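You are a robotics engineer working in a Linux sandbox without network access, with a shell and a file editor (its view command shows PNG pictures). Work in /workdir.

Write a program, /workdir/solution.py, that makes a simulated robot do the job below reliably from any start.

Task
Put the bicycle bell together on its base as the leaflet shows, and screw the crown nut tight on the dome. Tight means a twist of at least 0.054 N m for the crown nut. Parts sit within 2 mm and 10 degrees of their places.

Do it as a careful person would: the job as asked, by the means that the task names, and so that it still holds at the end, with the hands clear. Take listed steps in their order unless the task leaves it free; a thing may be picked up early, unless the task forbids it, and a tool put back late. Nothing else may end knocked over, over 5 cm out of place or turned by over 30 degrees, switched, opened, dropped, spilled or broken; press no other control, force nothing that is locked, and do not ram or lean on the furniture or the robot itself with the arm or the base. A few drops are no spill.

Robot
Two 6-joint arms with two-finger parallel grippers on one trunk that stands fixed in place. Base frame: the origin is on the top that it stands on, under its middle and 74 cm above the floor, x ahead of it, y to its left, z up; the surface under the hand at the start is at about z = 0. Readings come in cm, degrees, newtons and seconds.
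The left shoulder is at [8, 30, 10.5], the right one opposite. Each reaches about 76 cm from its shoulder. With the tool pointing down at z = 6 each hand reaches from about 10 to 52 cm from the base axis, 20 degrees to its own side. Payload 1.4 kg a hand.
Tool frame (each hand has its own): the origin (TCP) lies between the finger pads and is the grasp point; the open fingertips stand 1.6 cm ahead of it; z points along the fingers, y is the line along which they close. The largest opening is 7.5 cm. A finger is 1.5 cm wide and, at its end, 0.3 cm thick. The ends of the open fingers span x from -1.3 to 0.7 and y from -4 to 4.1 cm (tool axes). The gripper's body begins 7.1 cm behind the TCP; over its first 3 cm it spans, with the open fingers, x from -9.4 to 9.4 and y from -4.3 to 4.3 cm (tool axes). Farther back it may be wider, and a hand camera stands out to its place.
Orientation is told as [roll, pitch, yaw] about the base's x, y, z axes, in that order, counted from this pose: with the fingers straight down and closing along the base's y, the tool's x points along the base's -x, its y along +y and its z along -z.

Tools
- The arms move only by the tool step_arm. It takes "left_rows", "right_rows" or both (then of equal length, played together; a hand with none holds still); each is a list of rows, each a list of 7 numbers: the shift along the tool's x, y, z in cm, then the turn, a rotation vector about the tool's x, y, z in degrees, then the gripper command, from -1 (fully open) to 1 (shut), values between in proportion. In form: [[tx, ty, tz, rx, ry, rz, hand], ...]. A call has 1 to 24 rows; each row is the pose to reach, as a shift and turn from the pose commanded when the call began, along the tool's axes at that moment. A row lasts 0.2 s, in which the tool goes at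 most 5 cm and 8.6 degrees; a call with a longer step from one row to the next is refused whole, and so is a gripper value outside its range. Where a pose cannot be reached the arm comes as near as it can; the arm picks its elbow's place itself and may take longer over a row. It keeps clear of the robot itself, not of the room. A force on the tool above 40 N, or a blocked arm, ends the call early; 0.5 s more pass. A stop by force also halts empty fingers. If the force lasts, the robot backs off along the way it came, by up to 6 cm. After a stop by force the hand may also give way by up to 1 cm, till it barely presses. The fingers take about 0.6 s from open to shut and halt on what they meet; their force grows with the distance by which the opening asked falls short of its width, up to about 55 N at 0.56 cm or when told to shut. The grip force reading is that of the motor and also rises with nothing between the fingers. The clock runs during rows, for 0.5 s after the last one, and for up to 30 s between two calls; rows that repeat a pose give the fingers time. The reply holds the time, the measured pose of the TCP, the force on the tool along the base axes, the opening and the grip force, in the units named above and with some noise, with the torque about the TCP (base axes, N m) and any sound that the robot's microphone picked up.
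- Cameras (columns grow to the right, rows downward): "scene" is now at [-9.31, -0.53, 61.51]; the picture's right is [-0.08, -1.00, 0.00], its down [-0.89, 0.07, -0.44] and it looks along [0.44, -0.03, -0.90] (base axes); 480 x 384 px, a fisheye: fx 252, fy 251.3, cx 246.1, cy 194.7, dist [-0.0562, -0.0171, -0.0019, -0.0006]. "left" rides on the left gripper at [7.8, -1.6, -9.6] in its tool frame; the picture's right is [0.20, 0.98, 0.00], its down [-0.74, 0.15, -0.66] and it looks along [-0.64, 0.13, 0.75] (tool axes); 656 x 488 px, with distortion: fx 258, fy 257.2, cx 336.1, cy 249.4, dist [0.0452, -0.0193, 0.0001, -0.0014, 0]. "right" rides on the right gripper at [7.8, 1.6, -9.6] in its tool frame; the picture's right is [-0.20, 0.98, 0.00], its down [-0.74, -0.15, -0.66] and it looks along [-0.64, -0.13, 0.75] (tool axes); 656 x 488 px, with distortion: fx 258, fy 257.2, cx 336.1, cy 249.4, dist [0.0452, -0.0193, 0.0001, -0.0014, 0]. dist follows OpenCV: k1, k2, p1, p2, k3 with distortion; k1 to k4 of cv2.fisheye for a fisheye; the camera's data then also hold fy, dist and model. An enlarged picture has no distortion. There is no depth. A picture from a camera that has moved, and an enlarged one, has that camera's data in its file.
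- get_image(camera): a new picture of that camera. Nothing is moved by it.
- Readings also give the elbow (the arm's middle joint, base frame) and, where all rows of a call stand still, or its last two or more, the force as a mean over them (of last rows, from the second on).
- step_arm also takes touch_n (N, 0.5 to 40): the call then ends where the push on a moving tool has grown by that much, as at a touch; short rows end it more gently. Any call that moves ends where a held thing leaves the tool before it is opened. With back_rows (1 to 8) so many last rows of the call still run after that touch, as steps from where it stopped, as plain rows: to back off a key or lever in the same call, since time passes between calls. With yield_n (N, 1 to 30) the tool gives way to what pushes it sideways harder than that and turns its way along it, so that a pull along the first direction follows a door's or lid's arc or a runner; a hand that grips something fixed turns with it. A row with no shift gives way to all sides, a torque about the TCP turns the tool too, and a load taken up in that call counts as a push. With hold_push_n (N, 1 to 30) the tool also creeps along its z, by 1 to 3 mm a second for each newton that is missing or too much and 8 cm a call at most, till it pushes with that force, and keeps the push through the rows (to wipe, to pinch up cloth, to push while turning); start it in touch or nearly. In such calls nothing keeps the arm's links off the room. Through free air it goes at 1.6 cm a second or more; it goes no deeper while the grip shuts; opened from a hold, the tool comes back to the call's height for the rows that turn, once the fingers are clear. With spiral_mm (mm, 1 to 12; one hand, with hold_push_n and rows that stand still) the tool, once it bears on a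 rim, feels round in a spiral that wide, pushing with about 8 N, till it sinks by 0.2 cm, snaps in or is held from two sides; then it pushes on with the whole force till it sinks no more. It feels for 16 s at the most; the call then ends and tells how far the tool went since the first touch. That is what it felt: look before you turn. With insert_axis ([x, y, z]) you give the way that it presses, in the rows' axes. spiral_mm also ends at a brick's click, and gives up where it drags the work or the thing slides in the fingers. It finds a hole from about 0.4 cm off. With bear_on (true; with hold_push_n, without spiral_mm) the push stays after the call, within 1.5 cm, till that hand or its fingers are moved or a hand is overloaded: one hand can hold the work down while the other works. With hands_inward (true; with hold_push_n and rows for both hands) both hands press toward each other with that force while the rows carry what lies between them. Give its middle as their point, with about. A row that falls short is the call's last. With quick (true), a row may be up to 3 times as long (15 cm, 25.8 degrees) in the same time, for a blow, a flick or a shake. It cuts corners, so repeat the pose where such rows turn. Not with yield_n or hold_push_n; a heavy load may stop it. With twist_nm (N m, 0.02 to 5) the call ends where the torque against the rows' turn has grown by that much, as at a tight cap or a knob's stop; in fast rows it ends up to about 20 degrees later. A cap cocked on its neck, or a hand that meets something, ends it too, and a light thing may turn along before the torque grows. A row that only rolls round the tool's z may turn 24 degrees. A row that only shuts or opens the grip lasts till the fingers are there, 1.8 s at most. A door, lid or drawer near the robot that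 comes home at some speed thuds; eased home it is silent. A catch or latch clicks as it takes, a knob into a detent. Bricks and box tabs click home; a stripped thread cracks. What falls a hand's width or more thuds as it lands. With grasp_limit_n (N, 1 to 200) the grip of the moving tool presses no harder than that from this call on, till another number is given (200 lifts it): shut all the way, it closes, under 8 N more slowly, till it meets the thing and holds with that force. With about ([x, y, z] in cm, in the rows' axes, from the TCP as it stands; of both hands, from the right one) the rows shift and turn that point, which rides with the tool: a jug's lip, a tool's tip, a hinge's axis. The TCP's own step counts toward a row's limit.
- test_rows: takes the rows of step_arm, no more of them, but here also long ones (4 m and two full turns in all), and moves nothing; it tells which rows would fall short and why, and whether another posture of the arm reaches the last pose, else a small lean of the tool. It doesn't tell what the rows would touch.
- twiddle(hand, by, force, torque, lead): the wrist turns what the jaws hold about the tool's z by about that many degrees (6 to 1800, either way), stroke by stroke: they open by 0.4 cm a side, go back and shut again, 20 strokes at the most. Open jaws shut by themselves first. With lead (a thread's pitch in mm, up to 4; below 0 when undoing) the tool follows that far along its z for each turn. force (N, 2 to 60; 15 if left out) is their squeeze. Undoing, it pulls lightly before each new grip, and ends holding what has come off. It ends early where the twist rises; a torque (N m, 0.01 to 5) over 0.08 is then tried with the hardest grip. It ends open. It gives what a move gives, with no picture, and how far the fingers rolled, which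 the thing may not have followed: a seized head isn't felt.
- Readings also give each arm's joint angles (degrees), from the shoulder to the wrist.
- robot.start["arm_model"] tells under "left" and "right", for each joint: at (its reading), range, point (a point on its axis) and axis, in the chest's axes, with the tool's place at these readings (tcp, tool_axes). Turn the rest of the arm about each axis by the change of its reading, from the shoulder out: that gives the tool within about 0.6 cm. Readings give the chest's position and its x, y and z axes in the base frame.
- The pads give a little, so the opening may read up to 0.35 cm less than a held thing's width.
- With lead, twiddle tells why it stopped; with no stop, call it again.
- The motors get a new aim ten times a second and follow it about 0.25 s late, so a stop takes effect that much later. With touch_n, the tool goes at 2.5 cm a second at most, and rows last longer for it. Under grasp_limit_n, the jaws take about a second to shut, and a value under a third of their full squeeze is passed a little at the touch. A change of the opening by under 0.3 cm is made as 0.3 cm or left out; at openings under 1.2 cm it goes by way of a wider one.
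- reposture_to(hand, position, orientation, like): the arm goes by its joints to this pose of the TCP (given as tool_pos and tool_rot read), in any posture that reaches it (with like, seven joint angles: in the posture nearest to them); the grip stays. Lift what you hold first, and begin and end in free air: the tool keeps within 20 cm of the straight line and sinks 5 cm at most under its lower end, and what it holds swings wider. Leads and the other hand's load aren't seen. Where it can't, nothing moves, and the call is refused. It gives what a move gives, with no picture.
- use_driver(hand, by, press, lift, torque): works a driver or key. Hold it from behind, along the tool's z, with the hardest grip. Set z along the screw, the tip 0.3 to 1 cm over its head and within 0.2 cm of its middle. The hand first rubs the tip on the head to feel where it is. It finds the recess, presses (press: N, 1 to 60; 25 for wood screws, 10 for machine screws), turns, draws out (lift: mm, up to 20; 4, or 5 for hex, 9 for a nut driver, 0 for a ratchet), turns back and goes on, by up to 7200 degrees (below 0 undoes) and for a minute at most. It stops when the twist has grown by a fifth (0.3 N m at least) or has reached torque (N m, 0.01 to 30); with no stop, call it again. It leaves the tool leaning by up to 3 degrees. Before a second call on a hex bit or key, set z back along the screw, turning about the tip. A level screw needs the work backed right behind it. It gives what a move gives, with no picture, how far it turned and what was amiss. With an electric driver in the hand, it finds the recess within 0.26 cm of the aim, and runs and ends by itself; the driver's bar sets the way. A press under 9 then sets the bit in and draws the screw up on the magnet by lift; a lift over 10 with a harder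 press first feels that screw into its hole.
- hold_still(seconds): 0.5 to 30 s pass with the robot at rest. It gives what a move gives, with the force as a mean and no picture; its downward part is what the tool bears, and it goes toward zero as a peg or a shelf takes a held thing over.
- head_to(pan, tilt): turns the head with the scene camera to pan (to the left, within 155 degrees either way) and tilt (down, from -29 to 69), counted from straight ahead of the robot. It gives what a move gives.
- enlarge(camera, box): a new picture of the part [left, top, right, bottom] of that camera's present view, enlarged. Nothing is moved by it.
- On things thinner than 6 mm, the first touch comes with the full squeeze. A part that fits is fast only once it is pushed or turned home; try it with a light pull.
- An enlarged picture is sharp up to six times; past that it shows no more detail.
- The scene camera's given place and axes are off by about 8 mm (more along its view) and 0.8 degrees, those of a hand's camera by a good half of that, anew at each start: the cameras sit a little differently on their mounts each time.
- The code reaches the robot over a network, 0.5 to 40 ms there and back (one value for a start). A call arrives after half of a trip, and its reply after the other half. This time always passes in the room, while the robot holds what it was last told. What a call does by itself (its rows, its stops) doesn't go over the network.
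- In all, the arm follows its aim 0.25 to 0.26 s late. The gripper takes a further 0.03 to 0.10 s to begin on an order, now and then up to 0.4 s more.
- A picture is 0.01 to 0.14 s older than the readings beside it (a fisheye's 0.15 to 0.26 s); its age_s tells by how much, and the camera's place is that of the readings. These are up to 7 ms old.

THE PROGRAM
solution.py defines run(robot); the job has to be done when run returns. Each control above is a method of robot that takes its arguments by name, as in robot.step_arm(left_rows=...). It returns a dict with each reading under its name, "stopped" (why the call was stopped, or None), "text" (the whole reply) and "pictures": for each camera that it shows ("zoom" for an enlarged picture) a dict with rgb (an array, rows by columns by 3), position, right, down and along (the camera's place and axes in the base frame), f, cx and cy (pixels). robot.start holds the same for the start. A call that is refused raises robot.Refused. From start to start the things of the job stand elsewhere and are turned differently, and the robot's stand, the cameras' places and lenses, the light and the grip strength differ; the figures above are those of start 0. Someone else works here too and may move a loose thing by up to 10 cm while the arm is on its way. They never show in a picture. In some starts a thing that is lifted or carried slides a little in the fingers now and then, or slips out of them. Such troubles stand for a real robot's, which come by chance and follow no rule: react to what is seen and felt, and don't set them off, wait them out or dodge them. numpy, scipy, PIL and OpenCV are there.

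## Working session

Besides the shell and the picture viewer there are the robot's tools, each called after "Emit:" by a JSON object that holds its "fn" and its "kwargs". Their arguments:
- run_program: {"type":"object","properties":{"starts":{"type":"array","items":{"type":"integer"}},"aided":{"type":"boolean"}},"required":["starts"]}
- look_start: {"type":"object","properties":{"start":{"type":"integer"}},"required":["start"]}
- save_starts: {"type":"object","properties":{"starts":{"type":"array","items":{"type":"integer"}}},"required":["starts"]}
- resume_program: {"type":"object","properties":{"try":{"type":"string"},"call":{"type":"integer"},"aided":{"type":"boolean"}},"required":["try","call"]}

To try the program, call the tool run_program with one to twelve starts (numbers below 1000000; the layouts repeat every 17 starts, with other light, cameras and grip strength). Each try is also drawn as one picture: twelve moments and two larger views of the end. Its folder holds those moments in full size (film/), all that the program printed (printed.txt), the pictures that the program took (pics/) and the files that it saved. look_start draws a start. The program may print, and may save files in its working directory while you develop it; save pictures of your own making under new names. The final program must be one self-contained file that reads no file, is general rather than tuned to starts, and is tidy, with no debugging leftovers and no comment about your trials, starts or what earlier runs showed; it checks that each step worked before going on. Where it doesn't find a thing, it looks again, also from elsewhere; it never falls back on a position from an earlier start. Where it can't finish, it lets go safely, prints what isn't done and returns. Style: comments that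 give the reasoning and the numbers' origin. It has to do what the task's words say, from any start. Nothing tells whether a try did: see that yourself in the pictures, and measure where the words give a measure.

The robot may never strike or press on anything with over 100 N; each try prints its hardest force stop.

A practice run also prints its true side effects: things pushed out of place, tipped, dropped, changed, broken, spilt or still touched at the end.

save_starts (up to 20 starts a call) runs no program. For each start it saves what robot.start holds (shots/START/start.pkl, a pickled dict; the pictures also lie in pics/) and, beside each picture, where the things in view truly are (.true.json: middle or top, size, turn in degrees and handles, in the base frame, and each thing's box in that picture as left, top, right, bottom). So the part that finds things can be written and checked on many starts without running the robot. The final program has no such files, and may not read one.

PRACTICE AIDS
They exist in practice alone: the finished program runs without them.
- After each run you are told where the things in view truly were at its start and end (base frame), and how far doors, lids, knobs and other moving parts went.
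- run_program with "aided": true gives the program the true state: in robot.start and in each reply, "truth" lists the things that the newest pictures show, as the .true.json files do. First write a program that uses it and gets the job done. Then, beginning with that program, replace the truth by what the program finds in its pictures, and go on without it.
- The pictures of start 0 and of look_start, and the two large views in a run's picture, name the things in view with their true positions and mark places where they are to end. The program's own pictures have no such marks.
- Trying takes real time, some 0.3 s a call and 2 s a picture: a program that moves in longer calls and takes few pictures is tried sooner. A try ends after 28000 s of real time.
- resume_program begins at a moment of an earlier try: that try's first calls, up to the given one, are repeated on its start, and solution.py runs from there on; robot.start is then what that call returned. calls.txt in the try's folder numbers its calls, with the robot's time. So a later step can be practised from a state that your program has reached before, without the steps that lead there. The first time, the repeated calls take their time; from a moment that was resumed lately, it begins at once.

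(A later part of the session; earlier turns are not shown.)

```bash
cd /workdir; cat src/55_plan.py
```

```text
# ----------------------------------------------------------------------------------------------
# Choosing a hand, a grip and a way.
# ----------------------------------------------------------------------------------------------

MOST_LEAN = 43.0  # beyond that, the gripper's body comes lower than its fingertips


class Hold:
    """A way to hold a part: `held` is its pose in the tool's axes, `start` and `goal` are its poses before and after.

    `play` is how much wider than the part the fingers are as they come down around it, and `aside` is how
    far their middle then lies beside the part's.
    """

    def __init__(self, arm, part, grip, start, goal, merit):
        self.arm, self.part, self.start, self.goal, self.merit = arm, part, start, goal, merit
        self.held, self.width, self.play, self.aside = inv(part.grips[grip]), part.widths[grip], TAKE_PLAY, 0.0

    @property
    def tool(self):
        """The tool's pose for taking the part."""
        return self.start @ inv(self.held)

    @property
    def place(self):
        return self.arm.tool @ self.held

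    @property
    def firm(self):
        """Whether the opening is that of the part; the pads give by about 0.1 cm."""
        return abs(self.arm.width + 0.1 - self.width) < 0.32

    def found_at(self, T):
        """Takes in a new sight of the part: the hand follows its place and heading, but not the less certain lean."""
        spot = apply(inv(self.held), TIP * UP)
        before, now = apply(self.start, spot), apply(T, spot)
        tool = shifted(swung(self.tool, before, rotvec(T @ inv(self.start)) * UP), now - before)
        self.start, self.held = T, inv(tool) @ T


def rate_tools(room, arm, part, tools, widths, play, lift, most_lean=MOST_LEAN, slack=0.0):
    """How good each pose of the tool is for taking or leaving the part; -inf where it can't be had.

    The hand has to reach that pose and one `lift` above it. With `slack`, the fingers may brush things.
    """
    merits, lean = np.full(len(tools), -np.inf), angle_between(tools[:, :3, 2], -UP)
    k = np.nonzero(lean < most_lean)[0]
    k = k[room.headroom(tools[k], widths[k] + play) > 0.03 - slack]
    if not len(k):
        return merits
    angles = arm.angles_for(tools[k])
    leeway = np.minimum(arm.leeway(angles), arm.leeway(arm.angles_for(shifted(tools[k], UP * lift))))
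    k, angles, leeway = (values[leeway > 1.5] for values in (k, angles, leeway))
    if not len(k):
        return merits
    # The fingertips may come close to what lies below them, but should keep off what lies beside them.
    low, beside, above = (room.gaps(shifted(tools[k], UP * h), widths[k], widths[k] + play, part.name)
                          for h in (0, 0.25, 1.2))
    low, beside = np.minimum(low, room.headroom(tools[k], widths[k] + play)), np.minimum(beside, above)
    merit = 4.0 * (np.minimum(beside, 0.25) + np.minimum(low, 0)) + 1.5 * np.minimum(low, 0.2)
    merit += 0.04 * np.minimum(leeway, 12) - 0.015 * lean[k]
    # The wrist should have room left to roll either way.
    merit -= 0.01 * np.maximum(np.abs(angles[:, -1] - arm.chain.limits[-1].mean()) - 70, 0)
    # The hand's own camera should see its fingertips.
    sightlines = np.linspace(TIP * UP, arm.mount[:3, 3], 14)[3:] @ tools[k, :3, :3].swapaxes(1, 2) + tools[k, None, :3, 3]
    merit -= 1.5 * (cKDTree(room.cloud(part.name)).query(sightlines)[0].min(1) < 0.5)
    free = (np.minimum(low, beside - 0.02) > 0.02 - slack) & (link_gaps(arm, angles, room.cloud()) > 0)
    merits[k] = np.where(free, merit, -np.inf)
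    return merits


def rate_grips(room, arm, part, poses, usable, play, lift, slack=0.0):
    """The same for each usable grip of the part, in each of its poses."""
    merits = np.full((len(part.grips), len(poses)), -np.inf)
    tools = (poses[None] @ part.grips[usable, None]).reshape(-1, 4, 4)
    widths = np.repeat(part.widths[usable], len(poses))
    merits[usable] = rate_tools(room, arm, part, tools, widths, play, lift, slack=slack).reshape(-1, len(poses))
    return merits


class Picks:
    """All the ways in which the hands can take a part from where it lies."""

    def __init__(self, room, arms, part, start, play=TAKE_PLAY, slack=0.0):
        self.room, self.part, self.starts, self.play = room, part, start @ part.spins, play
        usable = np.ones(len(part.grips), bool)
        self.merits = {arm: rate_grips(room, arm, part, self.starts, usable, play, 1.5, slack) for arm in arms}
        self.shunned = {arm: np.zeros(self.merits[arm].shape, bool) for arm in arms}

    def shun(self, arm, tool, for_good=False):
        """Makes the ways within 1.5 cm and 25 degrees of one that has failed count less; the second time, not at all."""
        D = inv(tool) @ self.starts[None] @ self.part.grips[:, None]
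        like = (norm(D[..., :3, 3], axis=-1) < 1.5) & (np.einsum("...ii", D) > 2 + 2 * np.cos(np.radians(25)))
        self.merits[arm][like] -= np.where(self.shunned[arm][like] | for_good, np.inf, 1.0)
        self.shunned[arm] |= like

    def best(self, holds):
        """The best of the holds, with as much play as there is room for; or None."""
        hold = max((hold for hold in holds if hold.merit > -np.inf), key=lambda hold: hold.merit, default=None)
        if hold:
            extras, spare = np.linspace(0, (1.4 - self.play) / 2, 7), []
            for side in (1, -1):
                tools = np.array([shifted(hold.tool, 0.25 * UP) @ pose((0, side * extra / 2, 0)) for extra in extras])
                wide = hold.width + self.play + extras
                gaps = np.minimum(self.room.gaps(tools, hold.width, wide, self.part.name), self.room.headroom(tools, wide))
                spare.append(extras[gaps >= min(gaps[0] - 0.01, 0.25)].max())
            # The fingers come down evenly, but where one is short of room the other keeps its usual play.
            spare = np.minimum(spare, max(min(spare), (TAKE_PLAY - self.play) / 2))
            hold.play, hold.aside = self.play + spare.sum(), (spare[0] - spare[1]) / 2
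            hold.held[1, 3] -= hold.aside
        return hold

    def for_goal(self, goal, lift, usable=True):
        """The best way to bring the part to that pose with one grip, or None."""
        part, goals, holds = self.part, goal @ self.part.spins, []
        for arm, taking in self.merits.items():
            putting = rate_grips(self.room, arm, part, goals, (taking.max(1) > -np.inf) & usable, RELEASE_PLAY, lift)
            # With the fingers closing along x, the other hand's camera sees between them from the side.
            putting += 0.3 * np.abs(part.grips[:, :3, 1] @ goals[:, 0, :3].T)
            merits = taking.max(1) + putting.max(1) - part.flaws
            k = merits.argmax()
            holds.append(Hold(arm, part, k, self.starts[taking[k].argmax()], goals[putting[k].argmax()], merits[k]))
        return self.best(holds)

    def for_turning(self):
        """The best way to take the part so as to lay it down again, upright or nearer to that; or None."""
        holds, lean = [], angle_between(self.part.grips[:, :3, 2], -UP)
        for arm, taking in self.merits.items():
            merits = taking.max(1) - self.part.flaws - 0.01 * lean - 0.1 * np.maximum(lean - MOST_LEAN, 0)
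            k = merits.argmax()
            holds.append(Hold(arm, self.part, k, self.starts[taking[k].argmax()], None, merits[k]))
        return self.best(holds)


def free_spots(room, part):
    """Up to four level places with room around them, near the middle of both hands' reach."""
    spots = np.array(list(product(np.arange(16, 40, 2.0), np.arange(-24, 25, 2.0), [0.0])))
    around = spots[:, None] + at_height(circle(part.size / 2 + 1.5, n=8), 0)
    floors = room.floor(around)
    spots[:, 2] = floors[:, 0]
    things = room.cloud(part.name)
    free = cKDTree(things[things[:, 2] < 12, :2]).query(spots[:, :2])[0] - part.size / 2
    merits = np.where((np.ptp(floors, axis=1) == 0) & (free > 1.5), np.minimum(free, 5), -np.inf)
    # The gripper's body, which passes at about the base's height, needs 12 cm around the post to turn freely.
    merits += 0.5 * np.minimum(norm((spots - room.bell[:3, 3])[:, :2], axis=1), 12) - 0.2 * norm(spots[:, :2] - (28, 0), axis=1)
    chosen = []
    while len(chosen) < 4 and merits.max() > -np.inf:
        chosen.append(spots[merits.argmax()])
        merits[norm(spots - chosen[-1], axis=1) < 7] = -np.inf
    return chosen


def put_downs(room, hold):
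    """Poses of the tool for laying a held part down, as upright as the hand can turn it. The best one comes first."""
    arm, part, tool = hold.arm, hold.part, inv(hold.held)
    # Over the last 25 degrees a part falls upright by itself. If more are left, the hand leans further,
    # which lets the part drop by up to 4 cm; it then tips onto another face.
    lean = angle_between(tool[:3, 2], -UP)
    most = 37.0 if lean < 37 + 25 else 55.0
    tool = pose(turn=unit(turn_between(tool[:3, 2], -UP)) * max(lean - most, 0)) @ tool
    dots = apply(tool @ hold.held, part.dots)
    low = min(dots[:, 2].min(), hand_corners(tool[None], hold.width + RELEASE_PLAY)[..., 2].min())
    tool = shifted(tool, -np.r_[dots.mean(0)[:2], low - 0.15])
    tools = np.array([level(*spot, yaw) @ tool for spot in free_spots(room, part) for yaw in range(0, 360, 20)])
    merits = np.concatenate([rate_tools(room, arm, part, batch, np.full(18, hold.width), RELEASE_PLAY, 1.5, most + 1)
                             for batch in tools.reshape(-1, 18, 4, 4)] or [[]])
    return [tools[k] for k in np.argsort(-merits, kind="stable") if merits[k] > -np.inf]


def within_reach(arm, T):
    """Joint angles for the pose, leaning the fingers outward about their tips as far as the wrist's limit asks."""
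    tip = apply(T, TIP * UP)
    axis = unit(np.cross(tip - arm.chain.points[0], UP))
    angles = arm.angles_for([pose(tip, axis * lean) @ pose(-tip) @ T for lean in np.arange(0, 40, 1.5)])
    good = arm.leeway(angles) > 1.0
    if not good.any():
        raise NoWay(f"the {arm.side} hand can't reach {np.round(tip, 1)}")
    return angles[good.argmax()]


def raised(arm, angles, height):
    """The posture with the shoulder turned up until the TCP is at that height; that never hits the wrist's limit."""
    options = angles - np.outer(np.arange(0, 60, 1.0), np.eye(6)[1])
    high = arm.poses_at(options)[:, 2, 3] >= height
    return options[high.argmax() if high.any() else -1]


def free_ways(room, arm, goal, load=None):
    """Free ways to the goal posture, as corners in joint angles: straight, or over and before the things between."""
    here = arm.angles
    if room.path_gap(arm, [here, goal], load) > 0:
        yield [goal]
    for aside, back, height in product((0, 3), (0, 5, 12), (7, 10, 13, 16, 20)):
        ends, tops = [], []
        try:
            for T in arm.poses_at([here, goal]):
                # A hand under the cup or the lever has to move aside as it rises.
                T = shifted(T, UP * np.clip(height - T[2, 3], 0, 7) + aside * unit((T - room.bell)[:3, 3] * (1, 1, 0)))
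                # The leaflet stands behind everything else, so a way nearer to the robot passes it.
                nearer = (-np.clip(T[0, 3] - 22, 0, back), 0, 0)
                ends.append(within_reach(arm, T))
                tops.append(raised(arm, within_reach(arm, shifted(T, nearer)), height))
        except NoWay:
            continue
        way = [ends[0], *tops, ends[1], goal]
        if room.path_gap(arm, [here] + way, load) > 0:
            yield way
```

```bash
cd /workdir; sed -n 1,270p src/58_place.py
```

```text
# ----------------------------------------------------------------------------------------------
# Keeping track of where things are.
# ----------------------------------------------------------------------------------------------

def note(*words): pass


class Head:
    """The scene camera; `camera` is the best guess of its pose."""

    def __init__(self, robot):
        self.robot, self.lens, self.camera, self.cast = robot, None, None, np.zeros(2)

    def turn(self, pan, tilt):
        self.robot.head_to(pan=pan, tilt=tilt)
        self.lens = self.robot.get_image(camera="scene")["pictures"]["scene"]
        self.camera = camera_pose(self.lens)

    def look(self, point, span):
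        return enlarged(self.robot, "scene", self.lens, self.camera, self.cast, point, span)

    def overview(self):
        place, along = self.camera[:3, 3], self.camera[:3, 2]
        return self.look(place - along * place[2] / along[2], 32)


class Workplace:
    """The table as the cameras show it, and the hands' ways over it. All poses count from the base as first seen."""

    def __init__(self, robot):
        self.robot, self.room, self.parts, self.head = robot, Room(), kit(), Head(robot)
        self.arms = [Arm(robot, side) for side in ("left", "right")]
        self.bell, self.leaflet = None, None
        self.places, self.fitted = {}, []  # each part's last known pose; the parts that are in
        self.looks = {part: [] for part in self.parts}  # the directions from which each part has been inspected

    def other(self, arm):
        return self.arms[1 - self.arms.index(arm)]

    def set_bell(self, T):
        for part in self.fitted:
            self.set_place(part, T @ inv(self.bell) @ self.places[part])
        self.bell = self.room.bell = T
        dots = BASE.dots(0.12)
        self.room.clouds["base"] = apply(T, np.r_[dots[dots[:, 2] > -0.3], thinned(dots, 0.4)])

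    def set_board(self, T):
        self.room.board = level(*T[:2, 3], -TABLE_TOP, yaw_of(T))
        pegs, corners = BOARD.dots(0.25), BOARD_HALF * [(1, 1), (-1, 1), (-1, -1), (1, -1)]
        rim = np.concatenate([np.linspace(a, b, 200) for a, b in zip(corners, np.roll(corners, 1, 0))])
        self.room.clouds["board"] = apply(self.room.board, np.r_[pegs[pegs[:, 2] > BOARD_TOP + 0.1], at_height(rim, BOARD_TOP)])

    def set_place(self, part, T):
        self.places[part] = T
        self.room.clouds[part.name] = apply(T, part.dots)

    def claim(self, part, T):
        """Notes a part that has been seen from close by; another that was taken to be there is somewhere else."""
        for other in self.kin(part):
            if other in self.places and norm((self.places[other] - T)[:2, 3]) < 1.2:
                self.forget(other)
        self.set_place(part, T)

    def forget(self, part):
        self.places.pop(part, None)
        self.room.clouds.pop(part.name, None)

    def in_cup(self, point):
        x, y, z = apply(inv(self.bell), point)
        return np.hypot(x, y) < 4.5 and z > -1.0

    def kin(self, part):
        """The parts still to go in that are of this one's colour, and so may be mistaken for it; itself among them."""
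        return [other for other in self.parts if other.colour is part.colour and other not in self.fitted or other is part]

    def loose_screens(self, near, without, reach=8.0):
        """The fingers, and the parts near a place, but for those named."""
        solid = fingers(self.arms[0].width).at(self.arms[0].tool) + fingers(self.arms[1].width).at(self.arms[1].tool)
        for part, T in self.places.items():
            if part not in without and norm(T[:3, 3] - near) < reach:
                solid += part.solid.at(T)
        return solid

    def screens(self, near, *without):
        """What may hide a part at that place from a hand's camera."""
        solid = self.loose_screens(near, without) + BASE.at(self.bell)
        return solid if self.room.floor(near) else solid + SLAB.at(self.room.board)

    def all_screens(self, *without):
        solid = self.loose_screens(self.bell[:3, 3], without, np.inf) + BASE.at(self.bell)
        return solid if self.leaflet is None else solid + LEAFLET.at(self.leaflet)

    def landmark(self, broad):
        """What the cameras go by, in the base's frame: the base and, if `broad`, also the board, the lever and the dome."""
        solid = BASE + BOARD.at(inv(self.bell) @ self.room.board) if broad else BASE
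        for part in self.fitted:
            shape = part.solid.at(inv(self.bell) @ self.places[part])
            solid += shape if broad and part in (self.parts[0], self.parts[-2]) else shape.mute()
        return solid

    def arm_screens(self):
        return self.arms[0].solid() + self.arms[1].solid()

    # ---- moving about

    def travel(self, arm, goal, load=None):
        """Takes the first free way that the robot, which knows its own body best, has nothing against."""
        self.room.clouds["other arm"] = self.other(arm).solid().dots(1.5)
        try:
            paths = map(arm.path, islice(free_ways(self.room, arm, goal, load), 5))
            aims = next((aims for aims in paths if not arm.shortfall(aims)), None)
        finally:
            del self.room.clouds["other arm"]
        if aims is None:
            raise NoWay(f"the {arm.side} hand has no free way")
        arm.swing(aims)

    def park(self, arm):
        """Draws the hand back to beside its shoulder, where it hides nothing from the head."""
        home = arm.chain.inverse(hand_pose((24, 40 * arm.outward, 14)))[0]
        if np.abs(arm.angles - home).max() > 3:
            self.travel(arm, home)

    def viewpoints(self, arm, targets, offsets, screens, shunned):
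        """Postures from which the hand's camera sees the targets, as (merit, joint angles, direction of view).

        The targets' middle is at one of the offsets in the tool's axes; the shunned directions count less.
        """
        point = targets.mean(0)
        tools = np.array([hand_pose(point, yaw, pitch) @ pose(np.negative(spot))
                          for spot, pitch, yaw in product(offsets, (-8, -22, -36), range(-180, 180, 15))])
        tools = tools[angle_between(point - (tools @ arm.mount)[:, :3, 3], -UP) < 78]
        angles = arm.angles_for(tools)
        tools, angles = (values[arm.leeway(angles) > 2.5] for values in (tools, angles))
        if not len(tools):
            return []
        gaps = self.room.clearance(arm, angles)
        found = []
        for camera, posture, gap in zip((tools @ arm.mount)[gaps > 1.5], angles[gaps > 1.5], gaps[gaps > 1.5]):
            ray = point - camera[:3, 3]
            novelty = min([60.0] + [angle_between(ray, other) for other in shunned])
            merit = 3 * in_sight(camera, targets, screens).mean() + 0.1 * min(gap, 4) + 0.015 * novelty - 0.04 * norm(ray)
            # Steep views show most; the hand should look in from its own side, and not move further than it must.
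            merit += -0.01 * angle_between(ray, -UP) - 0.3 * arm.outward * unit(ray)[1] - 0.002 * norm(posture - arm.angles)
            found.append((merit, posture, ray))
        return found

    def go_and_look(self, options):
        """Takes up the best of the viewpoints, given as (merit, joint angles, direction, arm), that has a free way."""
        for _, posture, ray, arm in sorted(options, key=lambda option: -option[0])[:6]:
            try:
                arm.opening = 7.5
                self.travel(arm, posture)
                return arm, ray
            except NoWay:
                continue
        raise NoWay("no hand finds a place to look from")

    # ---- the base, and what the arms learn from it

    def find_base(self):
        """The base's pose as the head sees it, and the picture; its blue plinth is about 8 cm across."""
        wide, screens, best = self.head.overview(), self.arm_screens(), Fit(None)
        for _, pixel in patches(wide, BLUE, 8.0, screens)[:8]:
            x, y, _ = wide.ground(pixel, 3.0)
            # The base bears out some 3/4 of its edges; the leaflet's drawings of it, up to 1/2.
            picture = self.head.look((x, y, 3.0), 14) if best.support < 0.68 else None
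            if picture is not None:
                guesses = [level(x, y, -TABLE_TOP, yaw) for yaw in range(-90, 91, 10)]
                fit = search([picture], BASE, guesses, flat(5), (2, 2, 1, 0.8, 0.8, 5), screens, rough=True)[0]
                note("find base", "", fit, guesses[9], [picture], BASE, screens)
                fit.pictures, best = [picture], max(best, fit, key=lambda fit: fit.support)
        if best.support < 0.58:
            raise Trouble("the bell's base isn't to be seen")
        return best.T, best.pictures[0]

    def find_origin(self):
        """Where the head sees the foot of its own mast. The camera's errors put that up to 3 cm from the origin."""
        picture = self.head.look(4 * UP, 9)
        fit = search([picture], MAST, [np.eye(4)], flat(4), (2, 2, 0.7, 0.01, 0.01, 0.01))[0] if picture else Fit(None)
        note("origin", fit.support, picture and fit.T[:3, 3])
        return fit.T[:3, 3] * (1, 1, 0) if fit.support > 0.6 else np.zeros(3)

    def find_kit(self):
        """Finds base, board and leaflet. Base and board stand level on the table, which corrects the camera's pose."""
        base, close = self.find_base()
        wide, screens = self.head.overview(), self.arm_screens() + BASE.at(base)
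        guesses = [base @ level(0, 0, 0, yaw) for yaw in range(-30, 31, 5)]
        board = search([wide], BOARD, guesses, flat(8), (2, 2, 0.3, 0.3, 0.3, 3), screens)[0]
        if board.support < 0.55:
            raise Trouble("the board isn't to be seen")
        both = refine([close, wide], BASE + BOARD.at(inv(base) @ board.T), base, (2, 2, 1, 0.8, 0.8, 1))
        note("board", board.support, both, base, [wide], BOARD, screens)
        bell = level(*both.T[:2, 3], -TABLE_TOP, yaw_of(both.T))
        self.head.camera = bell @ inv(both.T) @ self.head.camera
        origin = self.find_origin()
        self.set_bell(shifted(bell, -origin))
        wide.camera = close.camera = self.head.camera = shifted(self.head.camera, -origin)
        self.set_board(refine([close, wide], BOARD, self.bell @ inv(base) @ board.T, (1, 1, 1, 1, 1, 2), screens).T)
        self.head.cast = colour_cast(close, self.room.board)

        # The leaflet stands somewhere behind the board and about faces the robot.
        guesses = [level(self.bell[0, 3] + 20, self.bell[1, 3], 0, yaw) for yaw in range(-30, 31, 4)]
        guesses = [shifted(T, (dx, dy, 0)) for T in guesses for dx in (-6, 6) for dy in (-10, 10)]
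        fit = search([wide], LEAFLET, guesses, np.diag((6, 10, 0))[:2], (3, 3, 0.2, 0.3, 1, 3), screens, tries=6)[0]
        note("leaflet", "", fit, guesses[0], [wide], LEAFLET, screens)
        if fit.support < 0.65:
            raise Trouble("the leaflet, which the hands must keep clear of, isn't to be seen")
        self.leaflet = fit.T
        self.room.clouds["leaflet"] = apply(fit.T, LEAFLET.dots(1.0))

    def find_fingers(self, arm):
        """Learns where the camera sits on the hand, from the fingers in its picture."""
        arm.open_to(4.9)
        tool = arm.tool
        picture = arm.look(apply(tool, 0.6 * UP), 3.6)
        axes = picture.camera[:3, :3].T
        guesses = [shifted(tool, axes[2] * depth) for depth in (0, -0.6, 0.6, -1.2, 1.2)]
        fit = search([picture], fingers(arm.width), guesses, 1.5 * axes[:2], (0.5, 0.5, 0.5, 0.4, 0.15, 0.4))[0]
        note("fingers", arm.side, fit, tool, [picture], fingers(arm.width), None)
        if fit.support > 0.55:
            arm.mount = inv(fit.T) @ picture.camera
        return fit.support > 0.55

    def sight(self, arm, height=0.5, span=3.6, unsure=False, broad=False):
        """A picture of the base whose camera is placed by the base in it; the arm learns from it."""
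        picture = arm.look(apply(self.bell, height * UP), span)
        landmark, screens, fit = self.landmark(False), self.loose_screens(self.bell[:3, 3], self.fitted), Fit(self.bell)
        if broad:
            # The dome leaves too few of the base's edges to search by, so the arm has to be near the truth already.
            self.orient(arm)
            picture.camera, landmark = arm.tool @ arm.mount, self.landmark(True)
            fit = refine([picture], landmark, self.bell, (0.2, 0.2, 0.2, 0.4, 0.4, 0.4), screens, reaches=(12, 6, 3))
        elif not unsure:
            fit = search([picture], landmark, [self.bell], flat(0.5), (0.3, 0.3, 0.3, 0.5, 0.5, 0.5), screens, tries=1)[0]
        if fit.support < 0.65:
            # Readings may be 6 degrees off at first, which makes 4 cm; once learnt, the joints' play leaves 1.5 cm.
            guesses = [self.bell @ level(0, 0, z, yaw) for yaw in ((0, -5, 5) if unsure else (0,)) for z in (0, -1, 1)]
            wider = search([picture], landmark, guesses, flat(4.0 if unsure else 1.5), (2, 2, 2, 6, 6, 6), screens)[0]
            fit = fit.unless(refine([picture], landmark, wider.T, (2, 2, 2, 6, 6, 6), screens, reaches=(5, 3)))
        note("base", arm.side, fit, self.bell, [picture], landmark, screens, arm)
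        if fit.support < 0.58:
            raise Trouble(f"the {arm.side} camera doesn't find the base where it was")
        arm.learn(self.bell, fit)
        picture.camera = self.bell @ inv(fit.T) @ picture.camera
        return picture

    def orient(self, arm):
        """Lets the arm learn from whatever its camera sees of board and base, wherever it is."""
        picture, T = arm.wide_view(), pose(apply(arm.tool, TIP * UP))
        landmark = (self.landmark(True).at(self.bell) + LEAFLET.at(self.leaflet).mute()).at(inv(T))
        screens = self.loose_screens(T[:3, 3], self.fitted, np.inf) + PALM.at(arm.tool) + self.other(arm).solid()
        fit = refine([picture], landmark, T, (0.3, 0.3, 0.3, 0.6, 0.6, 0.6), screens, reaches=(10, 5, 3), count=300)
        miss = offset(T, fit.T)
        note("orient", arm.side, fit, T)
        # The arm is seldom off by half as much as this; a fit that is has taken one edge for another.
        if fit.support > 0.7 and fit.count > 80 and norm(miss[:3]) < 0.6 and norm(miss[3:]) < 1.4:
            # The board's edges are a little rounded, which limits what they can tell.
            fit.covariance += np.diag(np.square([0.02, 0.02, 0.02, 0.06, 0.06, 0.06]))
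            arm.learn(T, fit)

    def calibrate(self, arm):
        """Looks at the base from several sides, which shows what the arm's readings get wrong."""
        views = []
        for x, y, z, yaw, pitch in ((-4, 12, 17, -45, -20), (-9, 4, 16, 0, -15), (0, 10, 16, -90, -15), (-4, 5, 14, -30, -5),
                                    (-6, 8, 17, -20, -20), (-2, 14, 15, -70, -15)):
            T = hand_pose(self.bell[:3, 3] * (1, 1, 0) + (x, arm.outward * y, z), arm.outward * yaw, pitch)
            try:
```

```bash
cd /workdir; sed -n 270,520p src/58_place.py
```

```text
            try:
                posture = within_reach(arm, T)
                if self.room.clearance(arm, posture[None])[0] < 1.0:
                    continue
                self.travel(arm, posture)
                arm.cast = colour_cast(self.sight(arm, -1.0, 7.0, unsure=True), self.room.board)
                views.append(arm.wide_view())
            except Trouble:
                continue
            if len(views) == 4:
                break
        if len(views) < 2:
            raise Trouble(f"the {arm.side} camera doesn't find the base")
        # The hand's camera tells more finely than the head's where the board lies.
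        screens = self.all_screens() + fingers(arm.width).at(arm.tool)
        self.set_board(refine(views, BOARD, self.room.board, (0.1, 0.1, 0.001, 0.001, 0.001, 0.3), screens, reaches=(5, 3)).T)
        self.park(arm)

    def survey(self):
        for pan, tilt in ((0, 55), (20, 50), (-20, 50), (0, 45)):
            try:
                self.head.turn(pan, tilt)
                self.find_kit()
                break
            except Trouble as trouble:
                print(f"With the head at {pan}, {tilt}: {trouble}.")
        else:
            raise Trouble("the kit isn't to be seen")
        for arm in self.arms:
            self.park(arm)
        self.review()
        for arm in self.arms:
            # Dark fingers show badly against a shadow, but well against the board.
            for T in (None, hand_pose(self.bell[:3, 3] * (1, 1, 0) + (-6, arm.outward * 12, 17))):
                if T is not None:
                    self.travel(arm, within_reach(arm, T))
                if self.find_fingers(arm):
                    break
            else:
                raise Trouble(f"the {arm.side} camera doesn't find its fingers")
            arm.opening = 7.5
            self.calibrate(arm)

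    def check_base(self):
        """Follows the base if it has been moved."""
        picture, screens = self.head.look(self.bell[:3, 3] - 3 * UP, 10), self.loose_screens(self.bell[:3, 3], ())
        fit = search([picture], BASE, [self.bell], flat(1.0), (1, 1, 0.01, 0.01, 0.01, 3), screens, tries=1)[0]
        note("check base", "", fit, self.bell)
        T = fit.T if fit.support > 0.55 else self.find_base()[0]
        if norm(T[:2, 3] - self.bell[:2, 3]) > 0.5 or abs(yaw_of(T) - yaw_of(self.bell)) > 2.5:
            self.set_bell(level(*T[:2, 3], -TABLE_TOP, yaw_of(T)))
            for arm in self.arms:
                arm.doubt(0.5, 1.5)
                self.calibrate(arm)

    # ---- the parts

    def tiles(self, columns):
        """Pictures from the head, each of some 20 cm of the table within the hands' reach."""
        pictures = (self.head.look((x, self.bell[1, 3] + y, 0), 10) for x in (10, 26, 44) for y in columns)
        return [picture for picture in pictures if picture is not None]

    def candidates(self, part, pictures, screens, most=6):
        """Grounded fits of the part at the clearest patches of its colour; the likeliest comes first."""
        spots = [(clearness, picture, pixel) for picture in pictures
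                 for clearness, pixel in patches(picture, part.colour, part.girth, screens) if picture.inside(pixel, 12)]
        points = [self.places[other][:3, 3] for other in self.kin(part) if other in self.places and other is not part]
        fits = []
        for clearness, picture, pixel in sorted(spots, key=lambda spot: -spot[0]):
            point = picture.ground(pixel, self.room.floor(picture.ground(pixel, 0.5)) + 0.5) - 0.5 * UP
            # The robot's own feet are no parts, and nothing can be taken from behind the leaflet.
            taken = min(norm(point[:2]) - 5.7, *(norm((point - arm.chain.points[0])[:2]) - 6.5 for arm in self.arms))
            if taken < 0 or apply(inv(self.leaflet), point)[0] > 2 or any(norm((point - other)[:2]) < 1.2 for other in points):
                continue
            points.append(point)
            fit, eye = identify(picture, part, point, 0.3 * part.size + 0.3, screens)[0], picture.camera[:3, 3]
            # From 1 cm nearer, so that a part on a peg isn't taken to lie behind the peg.
            fit.T = self.room.grounded(part, shifted(fit.T, unit(eye - point)), eye)
            # From the head, edges tell little about the smallest parts; their patches have a clearness of 0.2 and more.
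            fit.score = fit.score * np.clip(clearness / 0.2, 0, 1) ** 2 + 0.5 * clearness
            fit.pictures = [picture]
            fits.append(fit)
            if len(fits) == most:
                break
        return sorted(fits, key=lambda fit: -fit.score)

    def review(self):
        """With both hands drawn back, checks that things are where they were, and looks for those that aren't."""
        for arm in self.arms:
            self.park(arm)
        self.check_base()
        tiles, arms = self.tiles((-21, 0, 21)), self.arm_screens()
        # The spring is the least plain, so it comes last, when the others are known.
        for part in sorted(self.parts, key=lambda part: part.colour is BLACK):
            if part in self.fitted:
                continue
            screens, least = self.all_screens(part) + arms, 0.3
            if part in self.places:
                T = self.places[part]
                if self.in_cup(T[:3, 3]) or in_sight(self.head.camera, apply(T, part.dots[::9]), screens).mean() < 0.6:
                    continue
                tile = min(tiles, key=lambda tile: norm(tile.pixels(T[:3, 3]) - (tile.width / 2, tile.height / 2)))
                fit = search([tile], part.solid, [T], flat(1.0), (0.6, 0.6, 0.3, 2, 2, 3), screens, tries=2)[0]
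                least = max(least, judge(tile, part, fit, screens).score + 0.25)
                note("still", part.name, round(fit.score, 2))
                if fit.score > 0.45:
                    continue
            for fit in self.candidates(part, tiles, screens)[:1]:
                note("scan", f"{part.name} {fit.score:.2f}", fit, self.bell, fit.pictures, part.solid, screens)
                if fit.score > least:
                    self.set_place(part, fit.T)

    def look_at(self, part, point, radius):
        """Brings the hand that sees the place best to look at it; gives that hand."""
        targets = point + at_height(np.r_[circle(radius, n=10), circle(radius / 2, n=6)], 0.3)
        screens, shunned = self.all_screens(*self.kin(part)) + SLAB.at(self.room.board), self.looks[part][-4:]
        offsets = [(1.5, 0, depth) for depth in (7, 11, 15) if depth > 1.5 * radius]
        options = [(*option, arm) for arm in self.arms for option in self.viewpoints(arm, targets, offsets, screens, shunned)]
        if options:
            self.park(self.other(max(options, key=lambda option: option[0])[3]))
        arm, ray = self.go_and_look(options)
        self.looks[part].append(ray)
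        self.orient(arm)
        return arm

    def inspect(self, part, point, radius):
        """A close look for the part within `radius` of a point on the floor. Gives the likeliest fit."""
        try:
            arm = self.look_at(part, point, part.size / 2 + radius / 3)
        except NoWay:
            return Fit(self.bell)
        picture = arm.look(point + 0.5 * UP, 0.6 * part.size + radius)
        screens, eye = self.screens(point, *self.kin(part)), picture.camera[:3, 3]
        fit = scrutinise(picture, part, point, radius, screens, self.room)
        note("inspect", f"{part.name} {fit.score:.2f} t{tilt_of(fit.T):.0f}", fit, level(*point), [picture], part.solid, screens)
        # A ring's edges fit the nut's knurling fairly well, so the other kind of part has its say.
        for rival in [other for other in self.kin(part) if other.size != part.size][-1:]:
            claim = scrutinise(picture, rival, point, radius, screens, self.room)
            note("rival", f"{rival.name} {claim.score:.2f} t{tilt_of(claim.T):.0f}", claim, level(*point))
            same = angle_between(apply(claim.T, rival.middle) - eye, apply(fit.T, part.middle) - eye) < 3.5
            if claim.score > max(fit.score, FOUND):
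                self.claim(rival, self.room.grounded(rival, claim.T, eye))
                fit.score *= not same
        if fit.score < FOUND or not self.in_cup(apply(fit.T, part.middle)):
            fit.T = self.room.grounded(part, fit.T, eye)
            return fit
        # In the cup it may lie on anything, so the other hand's camera has to tell its height.
        self.stand_by(self.other(arm), apply(fit.T, part.dots[::9]), arm.tool, part)
        both = self.watch(arm, part, fit.T, 1.0, 8.0)
        fit.T = both.T if both.support > 0.5 else fit.T
        return fit

    def leads(self, part):
        """Places where the part may be, with their radius: the likeliest first, then further and further afield."""
        def under(T):
            middle = apply(T, part.middle)
            return np.r_[middle[:2], apply(T, part.dots)[:, 2].min()], 1.5

        if part in self.places:
            yield under(self.places[part])
            self.forget(part)
        # It may have been taken for another of its colour.
        yield from [under(self.places[other]) for other in self.kin(part) if other in self.places]
        for arm in self.arms:
            self.park(arm)
        screens = self.all_screens(part) + self.arm_screens()
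        fits = self.candidates(part, self.tiles((-42, -21, 0, 21, 42)), screens, 10)
        likely = sum(fit.score > 0.3 for fit in fits[:3])
        yield from (under(fit.T) for fit in fits[:likely])
        # The head doesn't see well into the cup, nor behind the base.
        yield from [(apply(self.bell, 0.5 * UP), 2.8)] * 2
        yield from ((apply(self.bell, (7, y, BOARD_TOP)), 4.0) for y in (3, -3))
        yield from (under(fit.T) for fit in fits[likely:6] if fit.score > 0.15)
        yield from ((apply(self.bell, (x, 0, PLINTH[2])), 4.0) for x in (-2.5, 2.5))
        for x, y in product((4, -10, -22), (12, -12, 28, -28)):
            point = self.bell[:3, 3] * (1, 1, 0) + (x, y, 0)
            try:
                arm = self.look_at(part, point, 8.0)
            except NoWay:
                continue
            fits = self.candidates(part, [arm.look(point, 11)], self.all_screens(part))
            yield from (under(fit.T) for fit in fits[:2] if fit.score > 0.3)

    def locate(self, part):
        for point, radius in self.leads(part):
            fit = self.inspect(part, point, radius)
            middle = apply(fit.T, part.middle)
            if 0.2 < fit.score < FOUND + 0.1 or fit.score > FOUND and radius > 3:
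                # A faint or distant sighting is followed up from another side.
                again = self.inspect(part, np.r_[middle[:2], apply(fit.T, part.dots)[:, 2].min()], 1.5)
                fit = again if again.score > fit.score - 0.2 else fit
            if fit.score > FOUND:
                self.claim(part, fit.T)
                return fit.T
        raise Lost(f"the {part.name} isn't to be found")

    # ---- seeing a part at the base with both hands' cameras

    def stand_by(self, arm, targets, tool, part):
        """Brings a hand to where its camera sees the targets from the side.

        The other hand works at about that pose, or up to 4 cm above it, and rolls as far as the part asks.
        """
        worker, roll = self.other(arm), 220.0 if part is self.parts[-1] else 50.0 if part.round else 20.0
        postures = np.array([within_reach(worker, shifted(tool, height * UP)) for height in (0, 4)]).repeat(7, 0)
        postures[:, -1] = np.clip(postures[:, -1] + roll * np.tile(np.linspace(-1, 1, 7), 2), *(0.95 * worker.chain.limits[-1]))
        taken = np.concatenate([worker.solid(posture).dots(2.0) for posture in (worker.angles, *postures)])
        taken = thinned(taken, 1.5)
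        screens = self.screens(self.bell[:3, 3], part) + fingers(worker.width).at(tool)
        shunned = [targets.mean(0) - (tool @ worker.mount)[:3, 3]]

        def apart(posture):
            hand = hand_gap(apply(inv(arm.poses_at(posture)[0]), taken), 0.0, 7.5)
            return min(hand.min(), link_gaps(arm, posture, taken)[0])

        # At these places in the tool's axes the targets show between the open fingers, from 30 to 45 cm.
        offsets = [(-16, 0, 9), (-20, 0, 9), (-19, 0, 13), (-23, 0, 15), (-27, 0, 17), (-30, 0, 15)]
        options = self.viewpoints(arm, targets, offsets, screens, shunned)
        gaps, least = [apart(posture) for _, posture, _ in options], 0.0
        # The arms' shapes are known to about 3 cm, so the robot is asked, too, whether they would meet.
        for _ in range(3):
            self.go_and_look([(merit + 0.15 * min(gap, 5), *rest, arm) for (merit, *rest), gap in zip(options, gaps) if gap > least])
            note("stand by", arm.side, apart(arm.angles), norm(targets.mean(0) - (arm.tool @ arm.mount)[:3, 3]))
            if "other arm" not in worker.shortfall(list(worker.chain.forward(postures)[0])):
                return
            least = apart(arm.angles) + 2.5
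            if least > max(gaps):
                return

    def both_sights(self, arm, part, T):
        height = np.clip(apply(inv(self.bell) @ T, part.middle)[2], 0.5, 2.2)
        broad = part in self.parts[-2:]  # The dome hides the cup.
        return [self.sight(hand, height, 5.1 if broad else 3.6, broad=broad) for hand in (arm, self.other(arm))]

    def watch(self, arm, part, T, radius, lean=0.0, pictures=None):
        """Fits a part at the base that lies within `radius` and about `lean` degrees of pose T."""
        self.set_place(part, T)
        pictures = pictures or self.both_sights(arm, part, T)
        screens = self.screens(T[:3, 3], part)
        turns = [np.zeros(3)] + [axis * angle for axis in np.r_[np.eye(3), -np.eye(3)]
                                 for angle in np.arange(lean, 0, -max(7.0, lean / 8))]
        guesses = [swung(T, apply(T, part.middle), turn @ arm.tool[:3, :3].T) for turn in turns]
        give = 2.0 + lean / 30
        fit = search(pictures, part.solid, guesses, np.eye(3) * radius, (0.2, 0.2, 0.2, give, give, give), screens,
                     tries=min(len(turns) + 2, 8))[0]
        fit.T, fit.pictures = part.like(fit.T, T), pictures
        note("watch", part.name, fit, T, pictures, part.solid, screens)
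        return fit
```

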